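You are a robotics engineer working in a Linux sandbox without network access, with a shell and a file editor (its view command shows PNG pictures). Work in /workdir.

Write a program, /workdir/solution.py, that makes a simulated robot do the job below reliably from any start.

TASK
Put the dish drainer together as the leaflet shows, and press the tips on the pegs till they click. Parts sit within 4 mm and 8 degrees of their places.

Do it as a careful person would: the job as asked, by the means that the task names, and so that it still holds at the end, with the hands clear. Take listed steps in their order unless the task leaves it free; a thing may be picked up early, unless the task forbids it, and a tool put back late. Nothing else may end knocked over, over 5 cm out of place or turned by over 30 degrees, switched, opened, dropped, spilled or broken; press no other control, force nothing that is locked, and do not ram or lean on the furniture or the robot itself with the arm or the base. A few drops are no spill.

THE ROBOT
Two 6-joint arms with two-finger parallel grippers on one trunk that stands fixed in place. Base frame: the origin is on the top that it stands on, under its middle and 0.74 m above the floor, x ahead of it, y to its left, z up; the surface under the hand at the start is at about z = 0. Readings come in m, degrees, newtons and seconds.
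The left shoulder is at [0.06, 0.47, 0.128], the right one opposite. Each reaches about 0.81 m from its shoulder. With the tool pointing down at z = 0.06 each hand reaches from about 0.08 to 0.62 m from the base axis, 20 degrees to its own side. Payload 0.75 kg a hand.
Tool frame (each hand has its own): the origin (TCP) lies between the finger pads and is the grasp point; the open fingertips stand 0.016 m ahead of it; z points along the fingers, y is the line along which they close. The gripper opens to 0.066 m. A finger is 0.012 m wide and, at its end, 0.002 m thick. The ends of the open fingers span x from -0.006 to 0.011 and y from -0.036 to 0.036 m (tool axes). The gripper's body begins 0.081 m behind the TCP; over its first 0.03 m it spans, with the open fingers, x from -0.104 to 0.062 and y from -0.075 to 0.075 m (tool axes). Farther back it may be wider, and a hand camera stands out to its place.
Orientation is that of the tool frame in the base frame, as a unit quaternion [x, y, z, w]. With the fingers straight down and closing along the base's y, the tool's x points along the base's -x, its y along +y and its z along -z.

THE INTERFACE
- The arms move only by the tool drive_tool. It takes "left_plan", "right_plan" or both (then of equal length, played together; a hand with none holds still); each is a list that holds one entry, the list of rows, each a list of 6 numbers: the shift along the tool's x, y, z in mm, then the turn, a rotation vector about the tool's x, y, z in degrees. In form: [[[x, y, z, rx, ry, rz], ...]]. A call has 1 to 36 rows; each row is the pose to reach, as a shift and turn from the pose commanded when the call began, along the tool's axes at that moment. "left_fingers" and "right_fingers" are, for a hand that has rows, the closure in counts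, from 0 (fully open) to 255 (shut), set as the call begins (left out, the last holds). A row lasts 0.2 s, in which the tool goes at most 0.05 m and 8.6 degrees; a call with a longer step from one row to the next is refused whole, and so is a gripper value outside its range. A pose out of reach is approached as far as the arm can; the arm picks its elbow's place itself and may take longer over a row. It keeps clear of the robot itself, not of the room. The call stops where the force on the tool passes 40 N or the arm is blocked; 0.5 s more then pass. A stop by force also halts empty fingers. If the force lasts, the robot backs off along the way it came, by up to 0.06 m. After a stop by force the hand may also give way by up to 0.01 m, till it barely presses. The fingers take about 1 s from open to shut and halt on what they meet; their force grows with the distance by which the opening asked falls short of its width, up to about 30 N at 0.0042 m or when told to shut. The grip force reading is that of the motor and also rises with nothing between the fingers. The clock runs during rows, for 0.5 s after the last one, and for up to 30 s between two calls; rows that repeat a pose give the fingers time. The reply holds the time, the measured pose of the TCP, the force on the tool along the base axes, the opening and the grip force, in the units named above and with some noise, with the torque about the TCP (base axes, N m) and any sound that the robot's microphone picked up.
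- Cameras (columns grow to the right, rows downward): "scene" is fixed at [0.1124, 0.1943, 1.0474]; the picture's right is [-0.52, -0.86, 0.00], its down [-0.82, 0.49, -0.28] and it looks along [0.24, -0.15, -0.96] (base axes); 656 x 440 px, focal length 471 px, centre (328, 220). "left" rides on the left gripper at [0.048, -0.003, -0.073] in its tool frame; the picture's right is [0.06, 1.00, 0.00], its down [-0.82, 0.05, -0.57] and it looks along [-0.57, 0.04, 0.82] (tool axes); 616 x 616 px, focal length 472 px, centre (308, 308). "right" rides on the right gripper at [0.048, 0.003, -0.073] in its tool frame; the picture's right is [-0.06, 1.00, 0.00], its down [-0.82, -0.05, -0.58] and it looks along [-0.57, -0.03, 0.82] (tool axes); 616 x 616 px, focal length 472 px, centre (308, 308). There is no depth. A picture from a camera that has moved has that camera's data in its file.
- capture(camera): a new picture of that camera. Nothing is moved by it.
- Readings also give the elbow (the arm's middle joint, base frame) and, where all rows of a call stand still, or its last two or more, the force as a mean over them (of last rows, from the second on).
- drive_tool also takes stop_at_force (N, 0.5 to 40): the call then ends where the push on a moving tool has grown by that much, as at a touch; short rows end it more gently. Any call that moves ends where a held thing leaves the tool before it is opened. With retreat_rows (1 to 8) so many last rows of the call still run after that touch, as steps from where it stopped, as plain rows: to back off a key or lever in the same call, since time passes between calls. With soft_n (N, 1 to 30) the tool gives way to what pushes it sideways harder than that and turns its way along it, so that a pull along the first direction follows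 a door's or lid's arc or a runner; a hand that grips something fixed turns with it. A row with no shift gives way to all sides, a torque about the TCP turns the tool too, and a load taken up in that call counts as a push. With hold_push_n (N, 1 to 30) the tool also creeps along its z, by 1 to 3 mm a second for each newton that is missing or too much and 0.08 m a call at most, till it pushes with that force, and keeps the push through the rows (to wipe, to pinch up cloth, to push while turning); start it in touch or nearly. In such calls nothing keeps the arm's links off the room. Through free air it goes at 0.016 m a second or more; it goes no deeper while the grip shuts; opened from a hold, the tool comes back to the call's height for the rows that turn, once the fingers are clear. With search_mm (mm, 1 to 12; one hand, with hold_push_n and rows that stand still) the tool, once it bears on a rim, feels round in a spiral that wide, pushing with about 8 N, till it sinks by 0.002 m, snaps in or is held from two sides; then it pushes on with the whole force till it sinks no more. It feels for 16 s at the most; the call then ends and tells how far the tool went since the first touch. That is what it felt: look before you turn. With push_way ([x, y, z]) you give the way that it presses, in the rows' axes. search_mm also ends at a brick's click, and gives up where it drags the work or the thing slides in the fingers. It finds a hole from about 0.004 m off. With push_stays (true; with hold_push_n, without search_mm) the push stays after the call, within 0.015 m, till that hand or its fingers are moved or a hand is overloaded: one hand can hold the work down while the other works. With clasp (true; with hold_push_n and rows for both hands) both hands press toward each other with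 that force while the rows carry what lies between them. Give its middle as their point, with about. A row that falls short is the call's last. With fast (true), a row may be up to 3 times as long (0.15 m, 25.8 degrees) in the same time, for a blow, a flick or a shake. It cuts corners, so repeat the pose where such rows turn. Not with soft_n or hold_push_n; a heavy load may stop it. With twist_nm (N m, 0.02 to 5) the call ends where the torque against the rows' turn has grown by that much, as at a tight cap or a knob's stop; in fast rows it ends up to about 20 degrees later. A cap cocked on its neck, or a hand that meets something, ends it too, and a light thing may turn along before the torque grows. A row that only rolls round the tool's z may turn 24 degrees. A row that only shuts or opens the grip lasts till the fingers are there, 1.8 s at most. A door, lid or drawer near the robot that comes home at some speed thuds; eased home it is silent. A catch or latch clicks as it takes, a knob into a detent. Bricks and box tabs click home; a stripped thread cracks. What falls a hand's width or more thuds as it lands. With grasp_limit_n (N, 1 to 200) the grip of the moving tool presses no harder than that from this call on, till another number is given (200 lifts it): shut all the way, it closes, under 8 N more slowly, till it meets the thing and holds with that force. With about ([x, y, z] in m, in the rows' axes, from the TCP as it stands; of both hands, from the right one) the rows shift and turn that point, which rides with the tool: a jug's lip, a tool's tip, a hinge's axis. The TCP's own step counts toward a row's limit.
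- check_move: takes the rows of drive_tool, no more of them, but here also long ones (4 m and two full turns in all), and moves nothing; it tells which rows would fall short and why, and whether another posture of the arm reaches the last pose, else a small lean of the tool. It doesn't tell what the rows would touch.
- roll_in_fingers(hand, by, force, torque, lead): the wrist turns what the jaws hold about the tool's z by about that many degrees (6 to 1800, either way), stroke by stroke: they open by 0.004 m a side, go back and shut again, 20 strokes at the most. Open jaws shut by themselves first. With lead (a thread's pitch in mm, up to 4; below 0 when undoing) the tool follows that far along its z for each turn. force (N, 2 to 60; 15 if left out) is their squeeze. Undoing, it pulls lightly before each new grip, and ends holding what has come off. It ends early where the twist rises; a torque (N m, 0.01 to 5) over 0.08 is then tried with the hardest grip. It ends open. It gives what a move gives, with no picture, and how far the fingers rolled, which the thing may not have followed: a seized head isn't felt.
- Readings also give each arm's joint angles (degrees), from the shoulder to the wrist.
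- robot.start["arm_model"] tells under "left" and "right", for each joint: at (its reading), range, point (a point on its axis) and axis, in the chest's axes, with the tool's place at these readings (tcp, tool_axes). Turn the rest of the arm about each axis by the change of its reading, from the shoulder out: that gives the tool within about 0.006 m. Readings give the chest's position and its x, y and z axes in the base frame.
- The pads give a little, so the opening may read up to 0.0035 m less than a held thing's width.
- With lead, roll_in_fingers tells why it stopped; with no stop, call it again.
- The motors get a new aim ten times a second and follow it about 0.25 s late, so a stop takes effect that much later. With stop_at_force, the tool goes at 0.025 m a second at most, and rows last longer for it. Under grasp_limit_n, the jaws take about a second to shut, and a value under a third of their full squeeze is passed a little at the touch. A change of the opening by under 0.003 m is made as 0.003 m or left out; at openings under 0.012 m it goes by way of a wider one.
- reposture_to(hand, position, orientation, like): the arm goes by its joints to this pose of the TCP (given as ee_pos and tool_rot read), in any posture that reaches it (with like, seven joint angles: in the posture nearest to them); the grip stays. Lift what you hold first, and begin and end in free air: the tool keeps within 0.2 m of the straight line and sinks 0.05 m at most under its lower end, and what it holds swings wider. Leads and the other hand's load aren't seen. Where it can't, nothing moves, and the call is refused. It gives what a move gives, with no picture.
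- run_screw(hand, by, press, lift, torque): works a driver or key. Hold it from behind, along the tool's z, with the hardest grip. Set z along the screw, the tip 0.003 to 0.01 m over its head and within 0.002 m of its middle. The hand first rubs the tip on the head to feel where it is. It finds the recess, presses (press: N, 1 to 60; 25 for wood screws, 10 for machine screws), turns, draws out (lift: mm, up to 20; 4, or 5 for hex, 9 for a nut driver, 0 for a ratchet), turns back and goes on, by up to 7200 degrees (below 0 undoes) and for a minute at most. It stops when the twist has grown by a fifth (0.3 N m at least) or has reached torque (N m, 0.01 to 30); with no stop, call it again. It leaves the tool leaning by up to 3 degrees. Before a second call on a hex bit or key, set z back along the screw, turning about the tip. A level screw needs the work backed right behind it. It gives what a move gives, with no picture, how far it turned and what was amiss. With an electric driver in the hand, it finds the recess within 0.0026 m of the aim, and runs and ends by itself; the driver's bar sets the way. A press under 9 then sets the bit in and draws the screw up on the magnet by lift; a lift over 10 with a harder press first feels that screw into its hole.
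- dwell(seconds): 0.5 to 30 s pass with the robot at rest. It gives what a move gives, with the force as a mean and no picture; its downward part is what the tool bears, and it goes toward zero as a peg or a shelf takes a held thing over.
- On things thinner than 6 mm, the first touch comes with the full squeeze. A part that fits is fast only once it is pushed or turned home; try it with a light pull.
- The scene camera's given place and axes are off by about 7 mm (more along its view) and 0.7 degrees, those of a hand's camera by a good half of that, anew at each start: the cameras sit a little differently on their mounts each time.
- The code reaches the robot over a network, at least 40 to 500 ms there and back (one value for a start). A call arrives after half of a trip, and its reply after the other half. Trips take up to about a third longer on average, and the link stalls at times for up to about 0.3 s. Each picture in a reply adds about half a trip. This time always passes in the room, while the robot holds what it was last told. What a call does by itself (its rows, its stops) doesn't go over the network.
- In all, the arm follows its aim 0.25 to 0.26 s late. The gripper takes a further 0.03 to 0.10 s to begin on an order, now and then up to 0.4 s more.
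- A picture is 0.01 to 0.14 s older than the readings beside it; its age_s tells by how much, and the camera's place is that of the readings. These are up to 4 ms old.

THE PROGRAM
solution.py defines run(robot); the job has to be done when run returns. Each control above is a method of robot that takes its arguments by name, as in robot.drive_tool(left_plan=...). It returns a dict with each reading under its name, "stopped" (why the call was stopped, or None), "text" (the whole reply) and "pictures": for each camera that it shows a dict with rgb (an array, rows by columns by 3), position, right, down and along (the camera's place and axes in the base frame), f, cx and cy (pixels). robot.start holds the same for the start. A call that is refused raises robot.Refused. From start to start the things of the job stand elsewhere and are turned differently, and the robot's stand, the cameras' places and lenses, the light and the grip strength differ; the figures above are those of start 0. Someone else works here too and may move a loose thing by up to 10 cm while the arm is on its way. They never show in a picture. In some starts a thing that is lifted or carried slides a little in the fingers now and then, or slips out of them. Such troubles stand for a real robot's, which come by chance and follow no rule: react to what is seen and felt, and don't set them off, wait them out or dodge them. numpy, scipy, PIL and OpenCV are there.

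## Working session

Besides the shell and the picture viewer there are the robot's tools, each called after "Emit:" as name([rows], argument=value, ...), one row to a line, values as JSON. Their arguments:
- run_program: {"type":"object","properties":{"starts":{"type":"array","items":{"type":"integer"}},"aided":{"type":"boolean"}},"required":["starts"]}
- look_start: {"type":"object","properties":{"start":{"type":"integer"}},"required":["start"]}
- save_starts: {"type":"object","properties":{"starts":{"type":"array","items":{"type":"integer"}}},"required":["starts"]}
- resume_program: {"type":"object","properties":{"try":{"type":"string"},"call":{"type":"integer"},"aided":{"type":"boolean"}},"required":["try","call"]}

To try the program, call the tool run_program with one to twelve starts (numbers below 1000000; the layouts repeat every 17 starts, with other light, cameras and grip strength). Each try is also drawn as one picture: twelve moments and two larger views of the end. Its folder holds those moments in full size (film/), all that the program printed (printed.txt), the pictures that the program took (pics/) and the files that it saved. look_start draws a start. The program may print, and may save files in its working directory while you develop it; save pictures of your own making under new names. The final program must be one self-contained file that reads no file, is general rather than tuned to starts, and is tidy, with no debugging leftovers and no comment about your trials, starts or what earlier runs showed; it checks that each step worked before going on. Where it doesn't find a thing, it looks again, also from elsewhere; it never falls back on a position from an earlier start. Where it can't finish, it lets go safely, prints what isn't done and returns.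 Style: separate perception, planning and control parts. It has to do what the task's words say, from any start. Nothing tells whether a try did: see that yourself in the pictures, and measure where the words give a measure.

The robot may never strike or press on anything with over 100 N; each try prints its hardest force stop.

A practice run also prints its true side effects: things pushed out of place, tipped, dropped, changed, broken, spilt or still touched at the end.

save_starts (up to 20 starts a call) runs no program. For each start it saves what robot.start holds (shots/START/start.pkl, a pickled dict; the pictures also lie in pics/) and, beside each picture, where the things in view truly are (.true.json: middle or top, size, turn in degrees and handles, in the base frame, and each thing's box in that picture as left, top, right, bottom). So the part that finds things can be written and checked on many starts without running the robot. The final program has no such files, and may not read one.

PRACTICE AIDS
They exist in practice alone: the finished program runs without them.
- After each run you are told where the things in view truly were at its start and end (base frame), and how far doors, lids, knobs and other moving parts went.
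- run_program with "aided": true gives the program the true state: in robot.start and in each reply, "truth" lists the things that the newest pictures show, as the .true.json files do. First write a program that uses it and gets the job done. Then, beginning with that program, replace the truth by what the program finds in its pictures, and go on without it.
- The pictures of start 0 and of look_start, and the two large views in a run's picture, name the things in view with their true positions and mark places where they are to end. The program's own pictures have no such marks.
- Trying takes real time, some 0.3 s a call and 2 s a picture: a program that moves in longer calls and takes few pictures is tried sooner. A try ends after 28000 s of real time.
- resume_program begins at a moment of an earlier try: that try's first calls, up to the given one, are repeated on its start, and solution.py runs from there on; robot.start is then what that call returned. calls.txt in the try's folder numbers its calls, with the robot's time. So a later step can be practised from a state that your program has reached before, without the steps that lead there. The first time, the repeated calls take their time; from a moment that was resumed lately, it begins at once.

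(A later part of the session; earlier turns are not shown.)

```bash
cd /workdir; cat src/e_world.py src/h_grasps.py
```

```text
# ======================================================================================
# Perception 3: the world as far as it is known, kept up from readings and pictures.
# ======================================================================================

SIDES = ('left', 'right')
LEAST_SCORE, GOOD_SCORE = 0.22, 0.45
ROUND = ('peg', 'tip')
DEPTHS = {'hoop holder': 24, 'peg holder': 24, 'base': 20, 'cup': 86, 'peg': 10}  # mm that a part sits in each
FLIPS = {**dict.fromkeys(('base', 'peg holder'), spin('z', 180)),
         **{kind: pose(2 * SHAPES[kind].middle) @ spin('y', 180) for kind in ('cup', 'divider', 'peg', 'tip')}}


def other(side):
    return SIDES[1 - SIDES.index(side)]


def freedom(kind):
    """For each of its axes, whether a turn about it makes any difference to a thing."""
    return np.array([1, 1, 0.002 if kind in ROUND else 1])


def body_shape(body):
    return Shape(*[prism.loft() for prism in body.prisms])


def finger_shape(side):
    sections = np.vstack([FINGER[:1] * [1, 0, 0, 0, 0], FINGER + [0, -1.5, 1.5, -0.5, 1.5]])
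    return Shape(Loft(finger_rings(0, side, sections)[::-1], pitch=50))


ROBOT_SHAPES = {body: body_shape(body) for body in (UPPER_ARM, FOREARM, PALM, SHOULDER_STAND, TRUNK)}
FINGER_SHAPES = {side: finger_shape(side) for side in (1, -1)}


class World:
    """kinds: what each named thing is. lost: the things whose place isn't known, with all that sits in them.

    hinted: those of them that have a place to be confirmed, each with how much better it fits so than the other way round.
    last_seen: where each lost thing was, if it was ever found.
    haunts: (parent, pose on it) where a part was first taken from and where it was last to go."""

    def __init__(self, robot):
        start = robot.start
        chest = pose(start['chest position'], from_axes(start['chest axes']))
        self.linkages = {side: Linkage(start['arm_model'][side], chest) for side in SIDES}
        self.belief = Belief(self.linkages)
        self.kinds, self.gaps, self.mounts, self.lenses = {}, {}, {}, {}
        for side in SIDES:
            shot = Shot(start['pictures'][side])
            self.gaps[side], self.lenses[side] = start[f'{side}_finger_gap'], (shot.f, shot.centre, shot.blocked.shape)
            self.mounts[side] = inverse(self.linkages[side].first_tool) @ shot.given
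            self.belief.put(f'{side} camera', side, self.mounts[side], spread(2.8, 0.45))
        self.mounts['scene'] = Shot(start['pictures']['scene']).given
        self.belief.put('scene camera', None, self.mounts['scene'], spread((6, 6, 12), 0.7))
        self.claims, self.clicks = {side: [] for side in SIDES}, 0
        self.take_stock()

    def take_stock(self):
        for kind in ('base', 'leaflet', 'hoop holder', 'peg holder', 'cup'):
            self.add(kind, kind, None, np.eye(4), flat_spread(30, 10))
        for k in range(len(HOLDER_PEGS)):
            self.add(f'tip {k + 1}', 'tip', None, np.eye(4), flat_spread(30, 0))
        self.lost, self.hinted, self.last_seen = set(self.kinds), {}, {}
        self.haunts = {}
        for k, x in enumerate(HOLDER_HOOPS):
            self.add(f'hoop {k + 1}', 'tall hoop', 'hoop holder', pose((x * MM, 0, HOLDER_Z * MM)), spread(0.4, (0.3, 1.2, 0.3)))
        for k, x in enumerate(HOLDER_PEGS):
            self.add(f'peg {k + 1}', 'peg', 'peg holder', pose((x * MM, 0, HOLDER_Z * MM)), spread(0.4, (1, 1, 0.01)))
        self.add('divider', 'divider', 'peg holder', pose((HOLDER_DIVIDER * MM, 0, HOLDER_Z * MM)),
                 spread((1.5, 0.5, 0.5), (1.5, 0.5, 0.5)))

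    def listen(self, reply):
        self.clicks += any('heard' in line and ('snap' in line or 'click' in line) for line in reply['text'].split('\n'))

    def read(self, reply):
        self.listen(reply)
        for side in SIDES:
            T = pose(reply[f'{side}_ee_pos'], Rotation.from_quat(reply[f'{side}_tool_rot']).as_matrix())
            self.note_tool(side, T)
            self.gaps[side] = reply[f'{side}_finger_gap']

    def note_tool(self, side, T):
        q = self.linkages[side].solve(T)
        travel = np.abs(q - self.belief.angles[side]).max()
        self.belief.loosen(side, np.diag(JOINT_DRIFT ** 2) * travel)
        self.belief.angles[side] = q

    def add(self, name, kind, parent, local, covariance):
        self.kinds[name] = kind
        self.belief.put(name, parent, local, covariance)

    def chain(self, name):
        """The thing after all that it sits in."""
        return self.chain(self.belief.parent[name]) + [name] if name in self.kinds else []

    def depth(self, name):
        return DEPTHS.get(self.kinds.get(self.belief.parent[name]), 0) * MM

    def lose(self, name):
        self.belief.attach(name, None)
        self.lost.add(name)
        self.last_seen[name] = self.pose(name)

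    def known(self):
        return [name for name in self.kinds if (self.lost - set(self.hinted)).isdisjoint(self.chain(name))]

    def standing(self, without=None):
        """The known things that no hand carries, but for one thing and what sits in it."""
        return [name for name in self.known() if without not in self.chain(name) and not self.holder(self.chain(name)[0])]

    def of_kind(self, kind):
        return [name for name in self.kinds if self.kinds[name] == kind]

    def children(self, parent):
        return [name for name in self.kinds if self.belief.parent[name] == parent]

    def pose(self, name):
        return self.belief.pose(name)

    def middle(self, name):
        return apply(self.pose(name), SHAPES[self.kinds[name]].middle)

    def shape(self, name):
        kind, parent = self.kinds[name], self.belief.parent[name]
        if kind == 'tip' and parent in SIDES:
            return tip_shape(float(np.clip(round(self.gaps[parent] / MM + 0.8, 1), 16, TIP_WIDTH)))
        return SHAPES[kind]

    def load(self, side):
        return next(iter(self.children(side)), None)

    def holder(self, name):
        return self.belief.parent[name] if self.belief.parent[name] in SIDES else None

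    def room_round(self, name, T):
        """The least gap to the other known things that a thing would have at this pose."""
        balls = BODIES[self.kinds[name]].balls()
        return min([BODIES[self.kinds[thing]].gaps(moved(inverse(self.pose(thing)) @ T, balls)).min()
                    for thing in self.standing(name)], default=1.0)

    def arm_bodies(self, side, q):
        frames = self.linkages[side].frames(q)
        return [(UPPER_ARM, frames[1]), (FOREARM, frames[2]), (PALM, frames[-1] @ Linkage.FLANGE)]

    def fixed_bodies(self):
        return [(TRUNK, np.eye(4))] + [(SHOULDER_STAND, pose(linkage.shoulder)) for linkage in self.linkages.values()]

    def arm_shapes(self, side):
        fingers = [(FINGER_SHAPES[s], self.pose(side) @ pose((0, s * self.gaps[side] / 2, 0))) for s in (1, -1)]
        return fingers + [(ROBOT_SHAPES[body], T) for body, T in self.arm_bodies(side, self.belief.joints(side))]

    def robot_shapes(self, camera):
        arms = [item for side in SIDES if side != camera for item in self.arm_shapes(side)]
        return arms + [(ROBOT_SHAPES[body], T) for body, T in self.fixed_bodies()]

    def covers(self, camera, name=None):
        """All that may hide the named thing from a camera, as shapes with their poses in the room."""
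        things = [(SHAPES[self.kinds[thing]], self.pose(thing)) for thing in self.known() if thing != name]
        return things + self.robot_shapes(camera)

    def block_fingers(self, lens, side):
        mount, doubt = self.belief.expect(side, f'{side} camera')
        margin = 4 + 1.5 * lens.f * np.sqrt(np.diag(doubt)[:3].max()) / 0.09
        for s in (1, -1):
            rings = apply(inverse(mount), finger_rings(self.gaps[side], s) * MM)
            for k in range(len(rings) - 1):
                lens.block(rings[k:k + 2].reshape(-1, 3), margin)

    def lens(self, side):
        f, centre, size = self.lenses[side]
        lens = Lens(f, centre, np.zeros(size, np.uint8), UP)
        self.block_fingers(lens, side)
        return lens

    def develop(self, camera, picture):
        """Makes a picture the current one: the belief's 'picture' is then its camera's frame."""
        shot = Shot(picture)
        shot.camera = camera
        swung = np.eye(4) if camera in SIDES else inverse(self.mounts[camera]) @ shot.given
        self.belief.put('picture', f'{camera} camera', swung, spread(0.3, 0.06))
        if camera in SIDES:
            self.note_tool(camera, shot.given @ inverse(self.mounts[camera]))
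            self.block_fingers(shot, camera)
        else:
            back = inverse(self.pose('picture'))
            for shape, T in self.robot_shapes(camera):
                for loft in shape.lofts:
                    shot.block(apply(back @ T, loft.vertices), 5)
        return shot

    def covers_in(self, shot, name=None):
        back = inverse(self.pose('picture'))
        return [(shape, back @ T) for shape, T in self.covers(shot.camera, name)]

    def unexplained(self, shot, name):
        """The picture without the leaflet's print and the edges of the other known things."""
        shot, back = copy.copy(shot), inverse(self.pose('picture'))
        shot.blocked, shot.fields = shot.blocked.copy(), {}
        for thing in self.standing(name):
            shape, M = self.shape(thing), back @ self.pose(thing)
            i = shape.edges(M, shot.up)[0]
            Q = apply(M, shape.points[i, None] + shape.tangents[i, None] * shape.span[i, None, None] * [[-0.5], [0.5]])
            Q = Q[shot.frames(Q).any(1) & (Q[..., 2] > 0.02).all(1)]
            if thing == 'leaflet':
                shot.block(apply(M, shape.vertices), 2)
            if len(Q):
                margin = 1 + 1.5 * MM * shot.f / np.median(Q[..., 2])
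                cv2.polylines(shot.blocked, shot.project(Q).round().astype(np.int32), False, 1, int(2 * margin) + 1)
        return shot

    def match(self, shot, name, slack=0.0):
        M, covariance = self.belief.expect('picture', name)
        return locate(shot, self.shape(name), M, covariance + slack, self.covers_in(shot, name))

    def slack(self, name):
        """How far a thing may have shifted unnoticed, for where it is."""
        parent, turning = self.belief.parent[name], freedom(self.kinds[name])
        if parent in SIDES:
            return spread(3, 6 * turning, inverse(self.belief.local[name])[:3, 3])
        if parent is None:
            return flat_spread(6, 3 * turning[2]) if lean_of(self.pose(name)) < 1 else spread(4, 4 * turning)
        return spread((1.0, 0.8, 0.3) if name in ('cup', 'divider') else (0.4, 0.4, 0.1), 1.8 * turning, (0, 0, 0.01))

    def leeway(self, name):
        """Where to look for a thing that isn't quite where it was. A held part may have slid down."""
        slide = np.r_[self.pose(name)[2, :3], 0, 0, 0] * 8 * MM * (self.holder(name) is not None)
        return self.slack(name) + np.outer(slide, slide)

    def set_down(self, name, parent, local):
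        """Notes that a part was let go in a seat."""
        self.belief.put(name, parent, local, np.zeros((6, 6)))
        self.belief.loosen(name, self.slack(name))

    def ground(self, name):
        """A fallen part that seems to reach down to about the table touches it."""
        T, vertices = self.pose(name), SHAPES[self.kinds[name]].vertices
        heights = apply(T, vertices)[:, 2]
        low = heights < heights.min() + 1.2 * MM
        if heights.min() < 0.005:
            rise = np.r_[T[2, :3], np.cross(vertices[low].mean(0), T[2, :3])] / (0.5 * MM)
            self.belief.learn(None, name, Match(T, np.outer(rise, rise), -rise * heights[low].mean() / (0.5 * MM)))

    def misfit(self, name, place):
        """How far a part is from a pose in the room: its middle in m, and in degrees."""
        T, middle = inverse(place) @ self.pose(name), SHAPES[self.kinds[name]].middle
        twist = 0 if self.kinds[name] in ROUND else abs((yaw_of(T) + 90) % 180 - 90)
        return np.linalg.norm(apply(T, middle) - middle), np.hypot(lean_of(T), twist)

    def see(self, shot, name, least=LEAST_SCORE):
        """Measures a thing where it is expected, or near. Gives its score: 0 if it isn't there, None if out of view."""
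        match = self.match(shot, name)
        if match.seen < 60 or match.share < 0.12:
            return None
        if match.score < GOOD_SCORE or match.strain > 18:
            wider = self.match(shot, name, self.leeway(name))
            gain = wider.score * min(1.0, wider.seen / match.seen) - match.score + (0.08 if match.strain > 18 else 0)
            if gain > 0.05 + 20 / match.seen and wider.score > least + 0.05 and wider.strain < 25:
                self.belief.loosen(name, self.leeway(name))
                match = wider
        if match.score < least or match.strain > 30:
            return 0.0 if match.share > 0.35 else None
        self.belief.learn('picture', name, match)
        return match.score

    def see_chain(self, shot, name, least=LEAST_SCORE):
        """Measures what a thing sits in, then the thing."""
        return [self.see(shot, thing, least) for thing in self.chain(name)][-1]

    def may_be_reversed(self, name):
        if name in self.haunts:
            return self.kinds[name] in FLIPS
        return name in ('base', 'peg holder') and name not in self.last_seen

    def choose_way_round(self, shot, name):
        """Of a thing that looks much the same from both ends, takes the way round that fits better."""
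        fits, flip = [], FLIPS[self.kinds[name]]
        for turned in (np.eye(4), flip):
            before = self.belief.state()
            self.belief.attach(name, None, turned)
            self.see(shot, name)
            fits.append(sum(self.match(shot, thing).evidence for thing in [name] + self.children(name)))
            self.belief.restore(before)
        note('  way round', name, fits, self.hinted[name])  # dev
        lead = self.hinted[name] + fits[0] - fits[1]
        if lead < 0:
            self.belief.attach(name, None, flip)
        self.hinted[name] = abs(lead)

    def tallness(self, shot, hoop):
        """How much better a hoop fits as a tall one than as a low one."""
        M, covariance = self.belief.expect('picture', hoop)
        covers = self.covers_in(shot, hoop)
        tall, low = (locate(shot, SHAPES[kind], M, covariance, covers).score for kind in ('tall hoop', 'low hoop'))
        return tall - low


# ======================================================================================
# Planning 2: how to hold a part so that it can be taken where it is and put where it belongs.
# ======================================================================================

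FINGERS_DOWN = pose(rotation=np.diag([-1.0, 1.0, -1.0]))
BACK_OFF = 0.05   # the hand comes in along its fingers from this far
HOVER = 0.021     # a part is carried in and out this far over the rim that it has to clear
TOLERANCE = (0.004, 7)  # how near to its seat a part has to be, in m and degrees
EASY_COST, STOPOVER_COST, HANDOVER_COST, MISHAP_COST = 6.0, 2.0, 2.0, 0.7
STOPOVER_AREA = np.array([[0.12, -0.3], [0.54, 0.3]])


class Grasp:
    """A tool pose in a part's frame, and the part's width between the pads. low: the part's top stays free."""

    def __init__(self, tool, width, cost=0.0, low=False):
        self.tool, self.width, self.cost, self.low = tool, width, cost, low
        self.wide, self.ajar = min(FULL_GAP, width + 18 * MM), width + 8 * MM


def pinch(point, width, yaw=0.0, pitch=0.0, roll=0.0, depth=8.0, cost=0.0, low=False):
    """The grasp whose pads meet at a point, depth ahead of the TCP; all in mm and degrees."""
    tool = (pose(np.array(point) * MM) @ spin('z', yaw) @ FINGERS_DOWN @ spin('x', roll) @ spin('y', pitch)
            @ pose((-PAD_X, 0, -depth * MM)))
    return Grasp(tool, width * MM, cost, low)


def hoop_grasps(height):
    leans = np.arange(-50, 51, 12.5)
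    return ([pinch((0, 0, height - 3), 6, 90, pitch, roll, 2, cost=(roll / 70) ** 2) for pitch in leans for roll in leans]
            + [pinch((0, HOOP_HALF_SPAN, z), 6, yaw, pitch, depth=13, cost=1, low=True)
               for z in (12, 28, 44) for yaw in (0, 180) for pitch in (-90, 90)])


PITCHES, FROM_ASIDE = np.arange(-70, 71, 10), (-105, -90, -75, -60, 60, 75, 90, 105)
GRASPS = {
    'tall hoop': hoop_grasps(108), 'low hoop': hoop_grasps(71),
    'peg': [pinch((0, 0, 92), 15, 0, pitch, depth=9) for pitch in PITCHES]
           + [pinch((0, 0, z), 16, 0, pitch, depth=10, cost=1, low=True) for z in (28, 40, 52) for pitch in FROM_ASIDE],
    'tip': [pinch((0, 0, 12), 20, 0, pitch, depth=9) for pitch in PITCHES]
           + [pinch((0, 0, 11), 20, 0, pitch, depth=10, cost=1) for pitch in (-135, -120, -90, 90, 120, 135)],
    'cup': [pinch((0, 0, 74), 52, 90, pitch) for pitch in PITCHES]
           + [pinch((0, 38.5, 80), 3, yaw, pitch, cost=1.5) for pitch in PITCHES for yaw in (0, 180)]
           + [pinch((0, y, 14), 52, 90, pitch, cost=1) for y in (-26, 26) for pitch in (-135, 135)],
    'divider': [pinch((0, 0, 101), 4, 0, pitch) for pitch in PITCHES]
               + [pinch((0, 0, 97), 44.5, 90, pitch, depth=10, cost=1.5) for pitch in PITCHES]
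               + [pinch((0, 0, z), 44.5, 90, pitch, depth=depth, cost=depth / 10, low=True)
                  for z in (25, 38, 50) for pitch in FROM_ASIDE for depth in (8, 14)],
}
SYMMETRIES = {kind: about(2, np.radians(np.arange(0, 360, 15 if kind in ROUND else 180))) for kind in GRASPS}


def present_grasp(world, side):
    return Grasp(inverse(world.belief.local[world.load(side)]), world.gaps[side] + 2 * MM, low=True)


class Seat:
    """A place for a part: its pose on a parent (None: the room) and how deep it goes in. aloft: a hand keeps it there."""

    def __init__(self, parent, local, depth=0.0, aloft=False):
        self.parent, self.local, self.depth, self.aloft = parent, local, depth, aloft

    def pose(self, world):
        return world.pose(self.parent) @ self.local

    def holds(self, world, name, tolerance=TOLERANCE):
        return all(np.less(world.misfit(name, self.pose(world)), tolerance))


def present_seat(world, name):
    return Seat(world.belief.parent[name], world.belief.local[name], world.depth(name))


def stations(tool, depth):
    """Poses on the two ways to and from a grasp: straight up with the part, and along the fingers without it."""
    return ([raised(tool, height) for height in np.linspace(0, depth + HOVER, 4)]
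            + [tool @ pose((0, 0, -back)) for back in np.linspace(0, BACK_OFF, 4)[1:]])


class Stance:
    """Rates one hand's poses at one end of a transfer, for each grasp and each turn of the part in itself.

    giver: the other arm's posture, if the part is taken from that hand."""

    def __init__(self, planner, name, grasps, seat, taking=False, giver=None):
        world, kind, T = planner.world, planner.world.kinds[name], seat.pose(planner.world)
        self.planner, self.name, self.grasps, self.seat, self.taking = planner, name, grasps, seat, taking
        self.turns, self.obstacles, self.part = SYMMETRIES[kind], planner.obstacles(without=name), [(BODIES[kind], T)]
        self.robot = [] if giver is None else planner.other_arm_at(giver)
        self.least_gap = -2 * MM if lean_of(T) > 45 and giver is None else MM
        tools = T @ self.turns[None] @ np.array([grasp.tool for grasp in grasps])[:, None]
        self.q, self.rated = planner.linkage.solve(np.stack(stations(tools, seat.depth), 2)), {}
        room, lean = planner.room(self.q).min(2), np.degrees(np.arccos(np.clip(-tools[..., 2, 2], -1, 1)))
        possible = (room > 2) & (np.abs(self.q - self.q[:, :, :1]).max((2, 3)) < 0.9)
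        if seat.aloft and not taking:
            possible &= np.array([grasp.low for grasp in grasps])[:, None]
        cost = ((np.maximum(22 - room, 0) / 12) ** 2 + (lean / 56) ** 2 + HANDOVER_COST * (giver is not None)
                + 0.1 * self.q[:, :, 0, 3] ** 2 + 0.03 * self.q[:, :, 0, 5] ** 2)
        for mishap in planner.mishaps:
            cost += MISHAP_COST * np.exp(-(stride(self.q, mishap).min(2) / 0.06) ** 2)
        if world.load(planner.side) == name:
            cost += 0.5 * stride(world.belief.joints(planner.side), self.q[:, :, 3])
        self.bound = np.where(possible, cost, np.inf)

    def best(self, g):
        """The least cost of a grasp here, with the turn and the posture that give it."""
        if g not in self.rated:
            order = np.argsort(self.bound[g])[:12]
            order = order[:max(1, np.isfinite(self.bound[g, order]).sum())]
            q, gap = self.q[g, order], self.grasps[g].wide if self.taking else self.grasps[g].ajar
            gaps = self.planner.clearance(q.reshape(-1, 6), self.obstacles, gap, robot=self.robot)
            gaps = gaps.reshape(len(order), -1).min(1)
            fits = self.planner.clearance(q[:, 0], self.part, gap) > self.least_gap - MM
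            cost = self.bound[g, order] + (np.maximum(0.011 + self.least_gap - gaps, 0) / 0.006) ** 2
            cost = np.where(fits & (gaps > self.least_gap), cost, np.inf)
            self.rated[g] = cost.min(), self.turns[order[cost.argmin()]], q[cost.argmin(), 0]
        return self.rated[g]

    def at(self, seat, taking=False, giver=None):
        return Stance(self.planner, self.name, self.grasps, seat, taking, giver)


class Hold(Stance):
    """The start of a transfer for a hand that has the part already."""

    def __init__(self, planner, name):
        self.planner, self.name, self.grasps = planner, name, [present_grasp(planner.world, planner.side)]
        self.bound, self.rated = np.zeros((1, 1)), {0: (0.0, np.eye(4), None)}


class Transfer:
    """One hand's way to take a part and bring it to a seat. turned: the part's turn in itself under the grasp."""

    def __init__(self, source, target, g):
        self.side, self.name, self.grasp, self.seat = source.planner.side, source.name, source.grasps[g], target.seat
        (taking, self.turned, _), (putting, _, self.posture) = source.best(g), target.best(g)
        self.cost = self.grasp.cost + taking + putting


def cheapest_transfer(source, target, limit):
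    """The best transfer between two stances of one hand; None if none costs less than the limit."""
    own = np.array([grasp.cost for grasp in source.grasps]) + source.bound.min(1)
    bounds, best = own + target.bound.min(1), None
    for g in np.argsort(bounds):
        if bounds[g] < limit and np.isfinite(source.best(g)[0]) and own[g] + target.best(g)[0] < limit:
            transfer = Transfer(source, target, g)
            if transfer.cost < limit:
                best, limit = transfer, transfer.cost
    return best


def free_spots(planner, name, rests):
    """Seats on the table, with room round them, in random order."""
    world, random = planner.world, planner.random
    for _ in range(400):
        rest = rests[random.integers(len(rests))]
        T = rest.at([(*random.uniform(*STOPOVER_AREA), rest.middle[2])], random.uniform(0, 2 * np.pi, 1))[0]
        if world.room_round(name, T) > 0.03:
            yield Seat(None, T)


def stopovers(planner, name):
    """Places for a new grasp: the cup and the tips are set on the table, other parts are held out."""
    kind, random = planner.world.kinds[name], planner.random
    if kind in ('cup', 'tip'):
        return free_spots(planner, name, RESTS[kind] if lean_of(planner.world.pose(name)) > 45 else RESTS[kind][:1])
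    return (Seat(None, pose(random.uniform((0.25, -0.15, 0.2), (0.45, 0.15, 0.28)), turn([*random.normal(0, 0.4, 2), 0]))
                 @ spin('z', random.uniform(0, 360)), aloft=True) for _ in range(400))


def sources(planners, name):
    """For each hand, its stance for getting hold of a part where that is."""
    world = planners[0].world
    holder = world.holder(name)
    return [Hold(planner, name) if planner.side == holder else
            Stance(planner, name, GRASPS[world.kinds[name]], present_seat(world, name), True,
                   holder and world.belief.joints(holder)) for planner in planners]


def plan_transfer(planners, names, seat):
    """The next transfer for bringing one of the parts to a seat: straight there if that is easy, else to a stopover."""
    best, limit = None, np.inf
    for source in [source for name in names for source in sources(planners, name)]:
        best = cheapest_transfer(source, source.at(seat), limit) or best
        limit = best.cost if best else limit
    if limit < EASY_COST:
        return best
    name, limit = best.name if best else names[0], limit - STOPOVER_COST
    starts = sources(planners, name)
    ends = [Stance(planner, name, GRASPS[planner.world.kinds[name]], seat) for planner in planners]
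    for count, stop in enumerate(stopovers(planners[0], name)):
        for start in starts:
            first = cheapest_transfer(start, start.at(stop), limit)
            for end in ends if first else ():
                if not (stop.aloft and end.planner is start.planner):
                    second = cheapest_transfer(end.at(stop, True, first.posture if stop.aloft else None), end,
                                               limit - first.cost)
                    if second:
                        best, limit = first, first.cost + second.cost
        if limit < count / 8:
            break
    return best


def plan_setting_down(planner):
    """A transfer that rids a hand of its part: back where it came from, else onto the table."""
    world, name = planner.world, planner.world.load(planner.side)
    hold, kind = Hold(planner, name), world.kinds[name]
    parent, local = world.haunts[name][0]
    home = [Seat(parent, local, DEPTHS[parent] * MM)] if parent in ('hoop holder', 'peg holder') else []
    table = [Seat(None, raised(spot.local, 0.004)) for spot in free_spots(planner, name, [Rest(kind), *RESTS[kind]])]
    for seat in home + table:
        transfer = cheapest_transfer(hold, hold.at(seat), 2 * EASY_COST)
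        if transfer:
            return transfer
    raise Failed(f'there is no place to set the {name} down')
```

```bash
cd /workdir; cat src/i_arm.py src/j_scout.py
```

```text
# ======================================================================================
# Control 1: one arm. Postures are true joint angles; offsets, sag and friction are made up for here.
# ======================================================================================

FRICTION = np.radians([0.27, 0.21, 0.46, 0.1, 0.09, 0.29])  # how far each joint trails its aim
LOAD_FRICTION = np.array([0, 0.39, 0, 0, 0, 0])  # and how much farther, as a share of its sag
STIFFNESS = np.array([80.0, 265.0, 270.0, 35.0, 70.0, 15.0])  # N m for each radian
# How far each joint sags under the upper arm, the forearm and the hand when these stand out level.
SAG = np.radians([[0, 0, 0], [0.92, 0.69, 0.2], [0, 0.55, 0], [0, 0, 0.55], [0, 0, 0.41], [0, 0, 0]])
EMPTY_GAP = 1.2 * MM


class Arm:
    """aim: the commanded joint angles. bias: how far they lie from the readings, beyond sag and friction."""

    def __init__(self, robot, world, side):
        self.robot, self.world, self.side = robot, world, side
        self.linkage, self.planner = world.linkages[side], Planner(world, side)
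        self.reply, self.bias = robot.start, np.zeros(6)
        self.lose_aim()

    @property
    def joints(self):
        return self.world.belief.joints(self.side)

    @property
    def tool(self):
        return self.world.pose(self.side)

    @property
    def gap(self):
        return self.world.gaps[self.side]

    @property
    def force(self):
        return np.linalg.norm(self.reply[f'{self.side}_force'])

    def lose_aim(self):
        self.aim, self.aim_is_sure = self.world.belief.angles[self.side].copy(), False

    def call(self, control, **arguments):
        try:
            self.reply = control(**arguments)
        except self.robot.Refused as refusal:
            raise Failed(f'the {self.side} arm refused a move: {refusal}') from None
        self.world.read(self.reply)
        if self.reply['stopped'] or 'out of reach' in self.reply['text']:
            self.lose_aim()
            raise Failed(f'the {self.side} arm stopped: {self.reply["stopped"] or "out of reach"}')

    def restate_aim(self):
        """Rows count from the commanded pose, which no reading gives; this sets it outright."""
        T = self.linkage.tool(self.aim)
        self.call(self.robot.reposture_to, hand=self.side, position=T[:3, 3].tolist(),
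                  orientation=Rotation.from_matrix(T[:3, :3]).as_quat().tolist(),
                  like=list(self.reply[f'{self.side}_joint angles']))
        self.aim_is_sure = True

    def send(self, aims, **options):
        """Takes the command through these joint angles, with rows in between where a step is too long."""
        fine = [self.aim]
        for aim in aims:
            step = step_of(inverse(self.linkage.tool(fine[-1])) @ self.linkage.tool(aim))
            count = int(max(np.linalg.norm(step[:3]) / 0.042, np.linalg.norm(step[3:]) / np.radians(7.2))) + 1
            fine.extend(np.linspace(fine[-1], aim, count + 1)[1:])
        for k in range(1, len(fine), 20):
            back = inverse(self.linkage.tool(self.aim))
            steps = np.array([step_of(back @ T) for T in self.linkage.tool(np.array(fine[k:k + 20]))])
            rows = np.c_[steps[:, :3] / MM, np.degrees(steps[:, 3:])].round(3).tolist()
            self.aim = fine[k:k + 20][-1]
            self.call(self.robot.drive_tool, **{f'{self.side}_plan': [rows]}, **options)

    def sag(self, q):
        frames = self.linkage.frames(q)
        levers = np.cross(UP, [frames[k][:3, 0] for k in (1, 2, 5)])
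        return (SAG * (levers @ self.linkage.jacobian(q)[3:]).T).sum(1)

    def friction(self, q):
        return FRICTION + LOAD_FRICTION * np.abs(self.sag(q))

    def aim_for(self, q):
        return q - self.world.belief.offsets[self.side] - self.sag(q) + self.bias

    def follow(self, path, touching=False):
        """Goes through postures, one for each row. In free air, it learns from where it ends."""
        start, way, aims = self.joints, np.zeros(6), []
        for last, q in zip([start, *path], path):
            way = np.clip(way + (q - last) / np.radians(0.04), -1, 1)
            aims.append(self.aim_for(q) + self.friction(q) * way)
        self.send(aims + aims[-1:])
        MOVES.append((self.side, touching, len(path), start, np.array(path[-1]), self.joints, way, aims[-1] - self.friction(path[-1]) * way - path[-1] + self.world.belief.offsets[self.side], self.world.load(self.side)))  # dev
        if not touching:
            self.bias += (0.25 if self.aim_is_sure else 0.7) * (np.abs(way) == 1) * (path[-1] - self.joints)

    def leg(self, a, b, pace):
        """Rows from one posture to another by the joints, easing in and out."""
        T = self.linkage.tool(np.linspace(a, b, 21))
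        length = np.linalg.norm(np.diff(T[:, :3, 3], axis=0), axis=1).max() * 20
        angle = np.linalg.norm(turn_vector(T[1:, :3, :3] @ T[:-1, :3, :3].transpose(0, 2, 1)), axis=1).max() * 20
        cruise = max(length / 0.036, angle / np.radians(6.6), 1e-6) / pace
        count = int(np.ceil(cruise)) + (2 if cruise > 2 else 0)
        speed = np.minimum(1, np.minimum(np.arange(count) + 1, count - np.arange(count)) / 2)
        return list(a + (b - a) * (np.cumsum(speed) / speed.sum())[:, None])

    def travel(self, corners):
        corners, pace = [self.joints, *corners], 0.8 if self.world.load(self.side) else 1.0
        self.follow([q for a, b in zip(corners, corners[1:]) for q in self.leg(a, b, pace)])
        if not self.aim_is_sure:
            self.aim, self.bias = self.aim_for(corners[-1]) - self.bias, np.zeros(6)
            self.restate_aim()

    def line(self, start, goal, step):
        """Postures along the straight line between two poses of the tool."""
        change = step_of(inverse(start) @ goal)
        count = int(np.ceil(max(np.linalg.norm(change[:3]) / step, np.linalg.norm(change[3:]) / np.radians(3), 1e-6)))
        return list(self.linkage.solve(np.array([start @ motion(change * (k + 1) / count) for k in range(count)])))

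    def slide(self, goal, step=0.01, touching=False):
        self.follow(self.line(self.tool, goal, step), touching)

    def retreat(self, pose_at):
        """Goes along a straight way, given by its poses from 0 to 1, as far as the nearest free air."""
        q = self.linkage.solve(np.array([pose_at(share) for share in np.linspace(0, 1.5, 10)]))
        q = q[:max(1, np.argmin(np.r_[self.planner.room(q) > 0, False]))]
        gaps = self.planner.clearance(q, self.planner.obstacles(), None, self.planner.load_balls())
        best = np.argmax(np.minimum(gaps, 0.014))
        if best:
            self.slide(self.linkage.tool(q[best]), 0.008, touching=True)

    def miss(self, goal, point=(0, 0, 0)):
        return apply(self.tool, point) - apply(goal, point)

    def settle(self, goal, tolerance, point=(0, 0, 0), tries=5, touching=False):
        """Corrects until a point that rides with the tool is where the goal pose has it."""
        for _ in range(tries):
            twist = turn_vector(goal[:3, :3] @ self.tool[:3, :3].T)
            if np.linalg.norm(self.miss(goal, point) * [1, 1, 0.6]) < tolerance and np.linalg.norm(twist) < 0.015:
                return
            change = self.linkage.solve(goal) - self.joints
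            change[np.abs(change) * JOINT_REACH < 0.35 * tolerance] = 0
            self.follow([self.joints + change], touching)

    def push(self, goal, force):
        """Holds the tool at a pose with this force (base axes) on what it touches."""
        q = self.linkage.solve(goal)
        wind, friction = self.linkage.jacobian(q)[:3].T @ force / STIFFNESS, self.friction(q)
        self.send([self.aim_for(q) + wind + friction * np.tanh(wind / friction)] * 2)

    def set_gap(self, gap):
        counts = int(np.clip(round(255 * (1 - gap / FULL_GAP)), 0, 255))
        self.send([self.aim] * 2, **{f'{self.side}_fingers': counts})

    def unclasp(self):
        self.set_gap(self.gap + 10 * MM)

    def back_off(self):
        self.slide(self.tool @ pose((0, 0, -BACK_OFF)))


# ======================================================================================
# Control 2: the two arms together, and looking for things with them.
# ======================================================================================

SURE_SCORE = 0.33
CELLS = grid_over(WORK_AREA, 0.03, 0.025)


class Crew:
    """Moves the arms without getting in each other's way, and takes the pictures."""

    def __init__(self, robot, world):
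        self.robot, self.world = robot, world
        self.arms = {side: Arm(robot, world, side) for side in SIDES}

    def look(self, camera):
        reply = self.robot.capture(camera=camera)
        self.world.listen(reply)
        return self.world.develop(camera, reply['pictures'][camera])

    def feel(self):
        """Waits for all to come to rest, and notes which parts have left the fingers."""
        world, arm = self.world, self.arms['left']
        arm.call(self.robot.dwell, seconds=1.5)
        for side in SIDES:
            if world.load(side) and world.gaps[side] < EMPTY_GAP:
                world.lose(world.load(side))

    def may_shift(self, side):
        return not self.world.claims[side]

    def go(self, side, postures):
        """Moves to the first of the postures that has a free way; the other arm makes room if it must and may."""
        arm = self.arms[side]
        for goal in postures[:4]:
            corners = arm.planner.route(goal)
            if corners is None and self.may_shift(other(side)) and arm.planner.route(goal, False) is not None:
                self.park(other(side))
                corners = arm.planner.route(goal)
            if corners is not None:
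                arm.travel(corners)
                return True
        return False

    def park(self, side, postures=None):
        arm = self.arms[side]
        for goal in arm.planner.parkings() if postures is None else postures:
            corners = arm.planner.route(goal) if stride(arm.joints, goal) > 0.05 else []
            if corners is not None:
                return arm.travel(corners) if corners else None

    def clear_view(self, worth):
        """Moves the arms out of the scene camera's view of the cells that are worth seeing."""
        for side in filter(self.may_shift, SIDES):
            self.park(side, self.arms[side].planner.parkings_that_show(CELLS, worth))

    def claim(self, side, tools):
        """Clears the other arm out of these poses of a tool, and keeps it out."""
        arm = self.arms[side]
        q = arm.linkage.solve(np.array(tools))
        in_the_way = arm.planner.clearance(q, [], robot=arm.planner.other_arm()).min() < arm.planner.clearance(q, []).min()
        if in_the_way and self.may_shift(other(side)):
            self.park(other(side))
        self.world.claims[side] = list(q)

    def drop_claims(self):
        self.world.claims = {side: [] for side in SIDES}

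    def free_sides(self, point):
        """The hands that can be sent to look at a point, the nearer first."""
        return sorted(filter(self.may_shift, SIDES), key=lambda side: (
            self.world.load(side) is not None, np.linalg.norm(self.world.linkages[side].shoulder - point)))

    def look_from(self, side, choose):
        """A picture from one of the postures that choose(planner, heed_other) gives, or None."""
        arm = self.arms[side]
        if self.world.load(side) is None and arm.gap < FULL_GAP - 3 * MM:
            arm.set_gap(FULL_GAP)
        return self.look(side) if self.go(side, choose(arm.planner, not self.may_shift(other(side)))) else None

    def view(self, side, name, doubt, **ranges):
        """A picture of a thing from a new and telling place, or None."""
        return self.look_from(side, lambda planner, heed_other: planner.views_of(name, doubt, heed_other, **ranges))


class Scout:
    """Finds the things, and finds them again when they have been moved."""

    def __init__(self, crew):
        self.crew, self.world = crew, crew.world

    def survey(self):
        world, crew, everywhere = self.world, self.crew, np.ones(len(CELLS))
        crew.clear_view(everywhere)
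        self.find(['base'])
        for side in SIDES:
            self.calibrate(side)
        crew.clear_view(everywhere)
        world.see(crew.look('scene'), 'base', SURE_SCORE)
        self.find([name for name in world.kinds if name in world.lost])
        self.sort_hoops()
        return True

    def near_shots(self, name):
        """Pictures of a thing from near by, with each free hand."""
        world = self.world
        near, sides = 0.2 + 0.6 * SHAPES[world.kinds[name]].reach, self.crew.free_sides(world.pose(name)[:3, 3])
        for side, farther, lowest in [(side, *way) for way in ((0.1, 40), (0.25, 20)) for side in sides]:
            shot = self.crew.view(side, name, spread(5, 3), distances=(near, near + farther), elevations=(lowest, 80))
            if shot is not None:
                yield shot

    def check(self, name):
        """Looks at a thing from near by. True if it is there; None if it can't be got into view."""
        world, scores = self.world, []
        for shot in self.near_shots(name):
            if name in world.hinted and name in world.haunts:
                shot = world.unexplained(shot, name)
            if name in world.hinted and world.may_be_reversed(name):
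                world.choose_way_round(shot, name)
            scores.append(world.see_chain(shot, name, SURE_SCORE - 0.06 * len(scores)))
            if scores[-1] or scores.count(0.0) == 2:
                break
        note('  check', name, scores)  # dev
        return any(scores) or (False if 0.0 in scores else None)

    def confirm(self, name):
        """Whether a thing really is where a picture hinted at it: it has to show from several places."""
        world, before, fallen, found = self.world, self.world.belief.state(), name in self.world.haunts, True
        if fallen:
            shot = next(self.near_shots(name), None)
            found = shot and spot(world, shot, name, area_round([world.middle(name)], 0.04))
        for _ in range(2 + fallen):
            found = found and self.check(name)
        if found and fallen:
            world.ground(name)
        if found:
            world.lost.remove(name)
        else:
            world.belief.restore(before)
        world.hinted.pop(name, None)
        return found

    def calibrate(self, side, views=4):
        """Looks at the base from unlike postures, which shows the joints' offsets and the camera's mount."""
        world, arm, done = self.world, self.crew.arms[side], []
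        for _ in range(views):
            q = arm.planner.view_postures(world.pose('base')[:3, 3], (0.25, 0.36), (40, 85))
            q = arm.planner.free_postures(q, 200, heed_other=False)
            novelty = np.min([np.linalg.norm((q - p) * [1, 1, 1, 1, 1, 0.6], axis=1) for p in done]
                             + [np.full(len(q), 1.3)], 0)
            if self.crew.go(side, q[np.argsort(stride(arm.joints, q) - 2 * novelty)]):
                done.append(arm.joints)
                if world.see(self.crew.look(side), 'base', SURE_SCORE) == 0:
                    self.trace('base')

    def sort_hoops(self):
        """Tells the tall hoops from the low ones."""
        world = self.world
        tallness = dict.fromkeys(world.children('hoop holder'), 0.0)
        for side in self.crew.free_sides(world.pose('hoop holder')[:3, 3])[:1] * 4:
            shot = self.crew.view(side, 'hoop 2', spread(5, 3), distances=(0.26, 0.36), elevations=(30, 60))
            if shot is not None and world.see(shot, 'hoop holder') == 0:
                self.trace('hoop holder')
            elif shot is not None:
                for hoop in tallness:
                    tallness[hoop] += world.tallness(shot, hoop)
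                hoops = sorted(tallness, key=tallness.get)
                world.kinds.update(zip(hoops, ['low hoop'] * 2 + ['tall hoop'] * 2))
                note('tallness', tallness)  # dev
                if tallness[hoops[2]] - tallness[hoops[1]] > 0.2:
                    return
        if 'low hoop' not in world.kinds.values():
            raise Failed("the tall hoops couldn't be told from the low ones")

    def find(self, names):
        """Looks for lost things: where a part may have slid back or in, from above, then all over the table."""
        world, ruled_out = self.world, []
        world.hinted.clear()
        places = [world.last_seen[name][:3, 3] for name in names if name in world.last_seen]
        for name in names:
            for parent, local in world.haunts.get(name, ()):
                places.append((world.pose(parent) @ local)[:3, 3])
                if name in world.lost and parent in world.known():
                    self.try_seat(name, parent, local)
        shots = self.search_shots(places)
        while not world.lost.isdisjoint(names):
            shot, area = next(shots, (None, None))
            if shot is None:
                missing = [name for name in names if name in world.lost]
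                world.haunts = {name: [] for name in missing if world.kinds[name] in GRASPS} | world.haunts
                raise Failed(f"the {' and the '.join(missing)} couldn't be found")
            for name in [name for name in names if name in world.lost and spot(world, shot, name, area, ruled_out)]:
                place = world.middle(name)
                if self.confirm(name) is False:
                    ruled_out.append((world.kinds[name], place))
        note('FOUND', [(name, (world.middle(name) * 1000).round(), round(lean_of(world.pose(name)))) for name in names if name in world.last_seen])  # dev

    def try_seat(self, name, parent, local):
        """Looks whether a lost part sits in this seat."""
        world = self.world
        world.set_down(name, parent, local)
        world.belief.loosen(name, spread((0.5, 0.5, 3), 2 * freedom(world.kinds[name])))
        world.lost.remove(name)
        if not (self.check(name) and self.check(name)):
            world.lose(name)

    def search_shots(self, places):
        """Pictures, each with the area to search in it: more and more of the table, round some places first."""
        crew, world = self.crew, self.world
        worth = sum([1 / (0.15 + np.linalg.norm(CELLS - place, axis=1)) ** 2 for place in places], np.ones(len(CELLS)))
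        for count in range(24):
            if count in (0, 1, 8):
                if count:
                    crew.clear_view(worth)
                shot = crew.look('scene')
            else:
                target = CELLS[np.random.default_rng(count).choice(len(CELLS), p=worth ** 2 / (worth @ worth))]
                shot = crew.look_from(crew.free_sides(target)[0],
                                      lambda planner, heed_other: planner.views_over(CELLS, worth, heed_other))
            if shot is not None:
                Q = apply(inverse(world.pose('picture')), CELLS)
                if shot.camera in SIDES:
                    near = np.linalg.norm(Q, axis=1) < SIGHT - 0.07
                    worth[near & shot.shows(Q)] *= 0.5
                    worth[near & in_plain_view(world, shot, CELLS)] *= 0.3
                else:
                    worth[in_plain_view(world, shot, CELLS)] *= 0.4
                yield shot, area_round(places, 0.12 + 0.025 * count) if places else WORK_AREA

    def trace(self, name):
        """Looks for a thing that wasn't seen where it should be, and first for what it should sit in."""
        world = self.world
        for thing in world.chain(name):
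            world.belief.loosen(thing, world.leeway(thing))
            if thing in world.lost or self.check(thing):
                continue
            if world.belief.parent[thing] not in SIDES:
                world.lose(thing)
                self.find([thing])

    def inspect(self, name, seat):
        """Whether a part that was let go sits in its seat."""
        world = self.world
        seen = [world.see_chain(self.crew.look(side), name) or 0 for side in SIDES]
        note('final', name, seen, '%.1f mm %.1f deg' % tuple(np.array(world.misfit(name, seat.pose(world))) * [1000, 1]))  # dev
        if max(seen) > SURE_SCORE and seat.holds(world, name):
            return True
        world.belief.loosen(name, spread(3, 6 * freedom(world.kinds[name])))
        if not sum(bool(self.check(name)) for _ in range(2)):
            raise Missing(name)
        note('final', name, '%.1f mm %.1f deg' % tuple(np.array(world.misfit(name, seat.pose(world))) * [1000, 1]))  # dev
        return seat.holds(world, name)

    def absent(self, parts):
        """Those of the fitted parts that can't be seen in their seats."""
        for side in SIDES:
            shot = self.crew.view(side, 'base', spread(5, 3), distances=(0.28, 0.38), elevations=(35, 60))
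            if shot is not None and self.world.see(shot, 'base'):
                parts = [name for name in parts if (self.world.see(shot, name) or 0) < SURE_SCORE]
        note('audit: unsure', parts)  # dev
        return [name for name in parts if self.check(name) is False and self.check(name) is False]

    def review(self):
        """Checks from above that all stands where it did, and finds what doesn't."""
        world, shot = self.world, self.crew.look('scene')
        loose = [name for name in world.known() if world.belief.parent[name] is None]
        matches = {name: world.match(shot, name, flat_spread(2, 1)) for name in loose}
        if world.lost:
            self.find([name for name in world.kinds if name in world.lost])
        for name, match in matches.items():
            if match.share > 0.6 and match.score < 0.25:
                self.trace(name)
```

```bash
cd /workdir; cat dev/tq.py; cat dev/harness.py; cat dev/lg.sh; cat dev/drops.py dev/pd.py | head -80
```

```text
import sys,re,glob,numpy as np
rows=[]
for f in sorted(sum([glob.glob(f'/workdir/runs/{r}*/log.txt') for r in sys.argv[1:]],[])):
    cur=None; prod=False; snap=False
    for l in open(f):
        if l.startswith('====='): pitch=l.split('pitch')[1].split()[0]; prod=False
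        if l.startswith('  prod'): prod=True
        if l.startswith('  tap'): cur=[]; snap=False
        if 'heard: snap' in l: snap=True
        m=re.match(r'  press (\d+) c\d+ t\d+ miss \[([^\]]*)\]',l)
        if m and not prod and cur is not None: cur.append(np.array(m.group(2).split(),float))
        if l.startswith('  eased') and not prod and cur: rows.append((f.split('/')[-2].replace('start',''),pitch,np.array(cur),snap)); cur=None
ok=[r for r in rows if r[3]]
print(len(rows),len(ok))
for k in range(4):
    h=np.array([r[2][k,2] for r in ok if len(r[2])>k+1 or (len(r[2])>k and k<1)]); d=np.array([r[2][0,2]-r[2][k,2] for r in ok if len(r[2])>k+1])
    print(4*k+4,len(h),'h',np.percentile(h,[0,5,50,95,100]).round(1),'progress',np.percentile(d,[0,2,5,10,50,95]).round(1))
for r in rows:
    if not r[3] or (len(r[2])>2 and r[2][0,2]-r[2][2,2]<2.4): print(r[0],r[1],r[2][:,2].round(1),r[3])


# ---------------------------------------------------------------- dev harness
import pickle, time, sys, traceback, os
np.set_printoptions(precision=2, suppress=True, linewidth=220)
LOGF = open('log.txt', 'w')
T0 = time.time()
def note(*a):
    print(*a, file=LOGF, flush=True)
log = note
CALLS, MOVES, SEEN, META, ROB = [], [], [], [], []
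class Counted:
    def __init__(s, robot, n=0): s.robot, s.n, s.start, s.Refused, s.truth, s.t = robot, n, robot.start, robot.Refused, robot.start.get('truth'), 0
    def __getattr__(s, k):
        if k.startswith('__'): raise AttributeError(k)
        f = getattr(s.robot, k)
        def g(**kw):
            s.n += 1
            try: r = f(**kw)
            except s.Refused as e: log('   REFUSED', s.n, k, e); raise
            if r.get('truth'): s.truth = r['truth']
            s.t = r.get('t', s.t)
            extra = [l for l in r['text'].split('\n') if l and not l.startswith(('left_', 'right_', 'chest', 't:', 'left joints', 'right joints', 'head pan'))]
            if k == 'capture' and 'heard' in r['text']: log('   call', s.n, k, extra)
            if k != 'capture' and (extra or r.get('stopped')): log('   call', s.n, k, r.get('stopped'), extra)
            return r
        return g
_call = Arm.call
def call(self, control, **a):
    try: _call(self, control, **a)
    finally:
        r, s = self.reply, self.side
        CALLS.append((ROB[0].n, s, r['t'], self.aim_is_sure, self.aim.copy(), self.world.belief.angles[s].copy(), r[s + '_force'], r[s + '_ft_torque'], r[s + '_finger_gap'], self.world.load(s), r[s + '_joint angles']))
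Arm.call = call
_locate = locate
QUIET = [0]
def locate(shot, shape, expected, covariance, covers=(), *a, **k):
    m = _locate(shot, shape, expected, covariance, covers, *a, **k)
    if QUIET[0] or not hasattr(shot, 'number'): return m
    names = {id(v): n for n, v in SHAPES.items()}
    d = step_of(inverse(expected) @ m.M)
    if m.seen > 0: log('     pic', shot.number, shot.camera, names.get(id(shape), 'tip'), 'score %.2f seen %.0f share %.2f strain %.1f' % (m.score, m.seen, m.share, m.strain), d[:3] * 1000, np.degrees(d[3:]))
    SEEN.append((shot.number, names.get(id(shape), 'tip'), expected, covariance, m.M, m.score, [(names.get(id(c)), T) for c, T in covers if id(c) in names]))
    return m
_sightings = sightings
def sightings(world, shot, rest, *a, **k):
    QUIET[0] += 1
    try: out = _sightings(world, shot, rest, *a, **k)
    finally: QUIET[0] -= 1
    out.sort(key=lambda item: -item[0].evidence)
    log('     search', shot.number, shot.camera, rest.kind, round(lean_of(rest.pose)), ' '.join('%.0f:%.2f/%.2f(%.0f,%.0f,%.0f|%.0f,%.0f)' % (m.evidence, m.score, m.share, *apply(T, SHAPES[rest.kind].middle) * 1000, yaw_of(T), lean_of(T)) for m, T in out[:3]))
    return out
_develop = World.develop
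NPIC = [0]
def develop(self, camera, picture):
    shot = _develop(self, camera, picture); NPIC[0] += 1; shot.number = NPIC[0]
    cv2.imwrite('s%03d.png' % shot.number, shot.rgb[..., ::-1])
    META.append((shot.number, {k: v for k, v in picture.items() if k != 'rgb'}, camera, cv2.imencode('.png', shot.blocked)[1], self.pose('picture'), ROB[0].n, ROB[0].truth, {n: (self.kinds[n], self.pose(n)) for n in self.known()}, {s: (self.belief.joints(s), self.gaps[s]) for s in SIDES}))
    return shot
World.develop = develop
def flush():
    pickle.dump((META, SEEN), open('seen.pkl', 'wb')); pickle.dump((MOVES, CALLS), open('moves.pkl', 'wb'))
def show(tag, arm, goal, point=(0, 0, 0)):
    log(' ', tag, 'c%d t%.0f' % (ROB[0].n, arm.reply['t']), 'miss', (apply(arm.tool, point) - apply(goal, point)) * 1000, np.degrees(turn_vector(arm.tool[:3, :3] @ goal[:3, :3].T)).round(1), 'F', arm.reply[arm.side + '_force'], 'gap', arm.reply[arm.side + '_finger_gap'])
def checkpoint(job):
    w = job.world; n = ROB[0].n
    if job.errand: return
    state = dict(start={k: v for k, v in ROB[0].start.items()}, n=n,
                 belief={k: v for k, v in vars(w.belief).items() if k != 'linkages'},
                 world={k: v for k, v in vars(w).items() if k not in ('linkages', 'belief')},
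                 arms={s: {k: v for k, v in vars(a).items() if k not in ('robot', 'world', 'linkage', 'planner')} for s, a in job.crew.arms.items()},
                 fitted=dict(job.fitted))
    pickle.dump(state, open('ck%d.pkl' % n, 'wb')); log('CHECKPOINT', n, 'real %.0f' % (time.time() - T0), 'sim %.0f' % ROB[0].t); flush()
def make_job(robot):
    robot = Counted(robot); ROB[:] = [robot]
    if robot.start.get('t', 1) == 0 and 'arm_model' in robot.start: return Job(robot)
    state = pickle.load(open(open('/workdir/dev/resume.txt').read().strip(), 'rb'))
    robot.start, robot.n = state['start'], state['n']
    job = Job(robot); vars(job.world.belief).update(state['belief']); vars(job.world).update(state['world'])
    for s, a in job.crew.arms.items(): vars(a).update(state['arms'][s])
    job.__dict__.update(state.get('job', {}))
    job.fitted = state['fitted']
    return job
def run(robot):
    job = make_job(robot)
    try:
        for work in (job.do, lambda: job.insist(3, job.put_away)):
            try: work()
            except Failed as trouble: print('Given up:', trouble); log('NOT FINISHED', trouble)
        if job.undone(): print('Not fitted:', job.undone())
    except SystemExit: log('EXIT')
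    except Exception: log(traceback.format_exc()); raise
    finally:
        log('END real %.0f sim %.0f calls %d pics %d' % (time.time() - T0, ROB[0].t, ROB[0].n, NPIC[0])); flush()
#!/bin/bash
# lg.sh RUN [regex]: compact view of a run's log
grep -E "${2:-^(=====|SETBACK|final|NOT|END|EXIT|LOOK|DROP|FOUND|TRUTH|Trace|   call|   REF)}" /workdir/runs/$1*/log.txt -h | sed -E 's/ t[0-9]+ miss//; s/ gap 0.0/ g/; s/([0-9]\.[0-9]{2})[0-9]{3,}/\1/g; s/np.float64//g; s/  +/ /g; s/\[ /[/g; s/ \]/]/g' | cut -c1-${3:-170}

# ---------------------------------------------------------------- dev: forced drops
RNG = np.random.default_rng()
DROPPED = {}
_send = Arm.send
def send(self, aims, **options):
    name = self.world.load(self.side)
    if name and name not in DROPPED: DROPPED[name] = None if RNG.random() > P_DROP.get(self.world.kinds[name], 0) else int(RNG.random() > 0.3)
    if name and DROPPED[name] is not None and not options and len(aims) > 3:
        if DROPPED[name] == 0:
            DROPPED[name] = None
            k = RNG.integers(1, len(aims) - 2)
            _send(self, aims[:k]); log('DROP', name, 'call', ROB[0].n, (self.world.middle(name) * 1000).round())
            _send(self, aims[k:], **{f'{self.side}_fingers': int(max(0, 255 * (1 - (self.gap + 0.012) / FULL_GAP)))})
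            return self.set_gap(0)
        DROPPED[name] -= 1
    _send(self, aims, **options)
Arm.send = send
_find = Scout.find
def find(self, names):
    _find(self, names)
    for name in names:
        if name in self.world.haunts: log('TRUTH', [(t['name'], t['centre'], t.get('yaw')) for t in ROB[0].truth or () if np.linalg.norm(np.array(t['centre']) - self.world.middle(name)) < 0.03])
Scout.find = find
def do(self):
    if 'low hoop' not in self.world.kinds.values(): self.insist(3, self.scout.survey)
    for number, (kind, seat) in enumerate(leaflet_steps(self.world)):
        if number in self.fitted.values(): continue
        checkpoint(self)
        try: self.insist(6, self.advance, kind, seat)
        except Failed as f:
            log('NOT DONE', kind, f)
            if self.errand is None: continue
            if self.errand.is_loaded: self.errand.arm.set_gap(FULL_GAP); self.world.lose(self.errand.name)
            if self.errand.name in self.world.lost: self.world.lost.remove(self.errand.name); self.world.belief.put(self.errand.name, None, pose((0, 0, -1)), spread(1, 1))
        self.fitted[self.errand.name], self.errand = number, None
        for planner in self.planners: planner.mishaps.clear()
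Job.do = do
P_DROP = {'tall hoop': .5, 'low hoop': .5, 'cup': .7, 'divider': .7, 'peg': .4, 'tip': .5}
```

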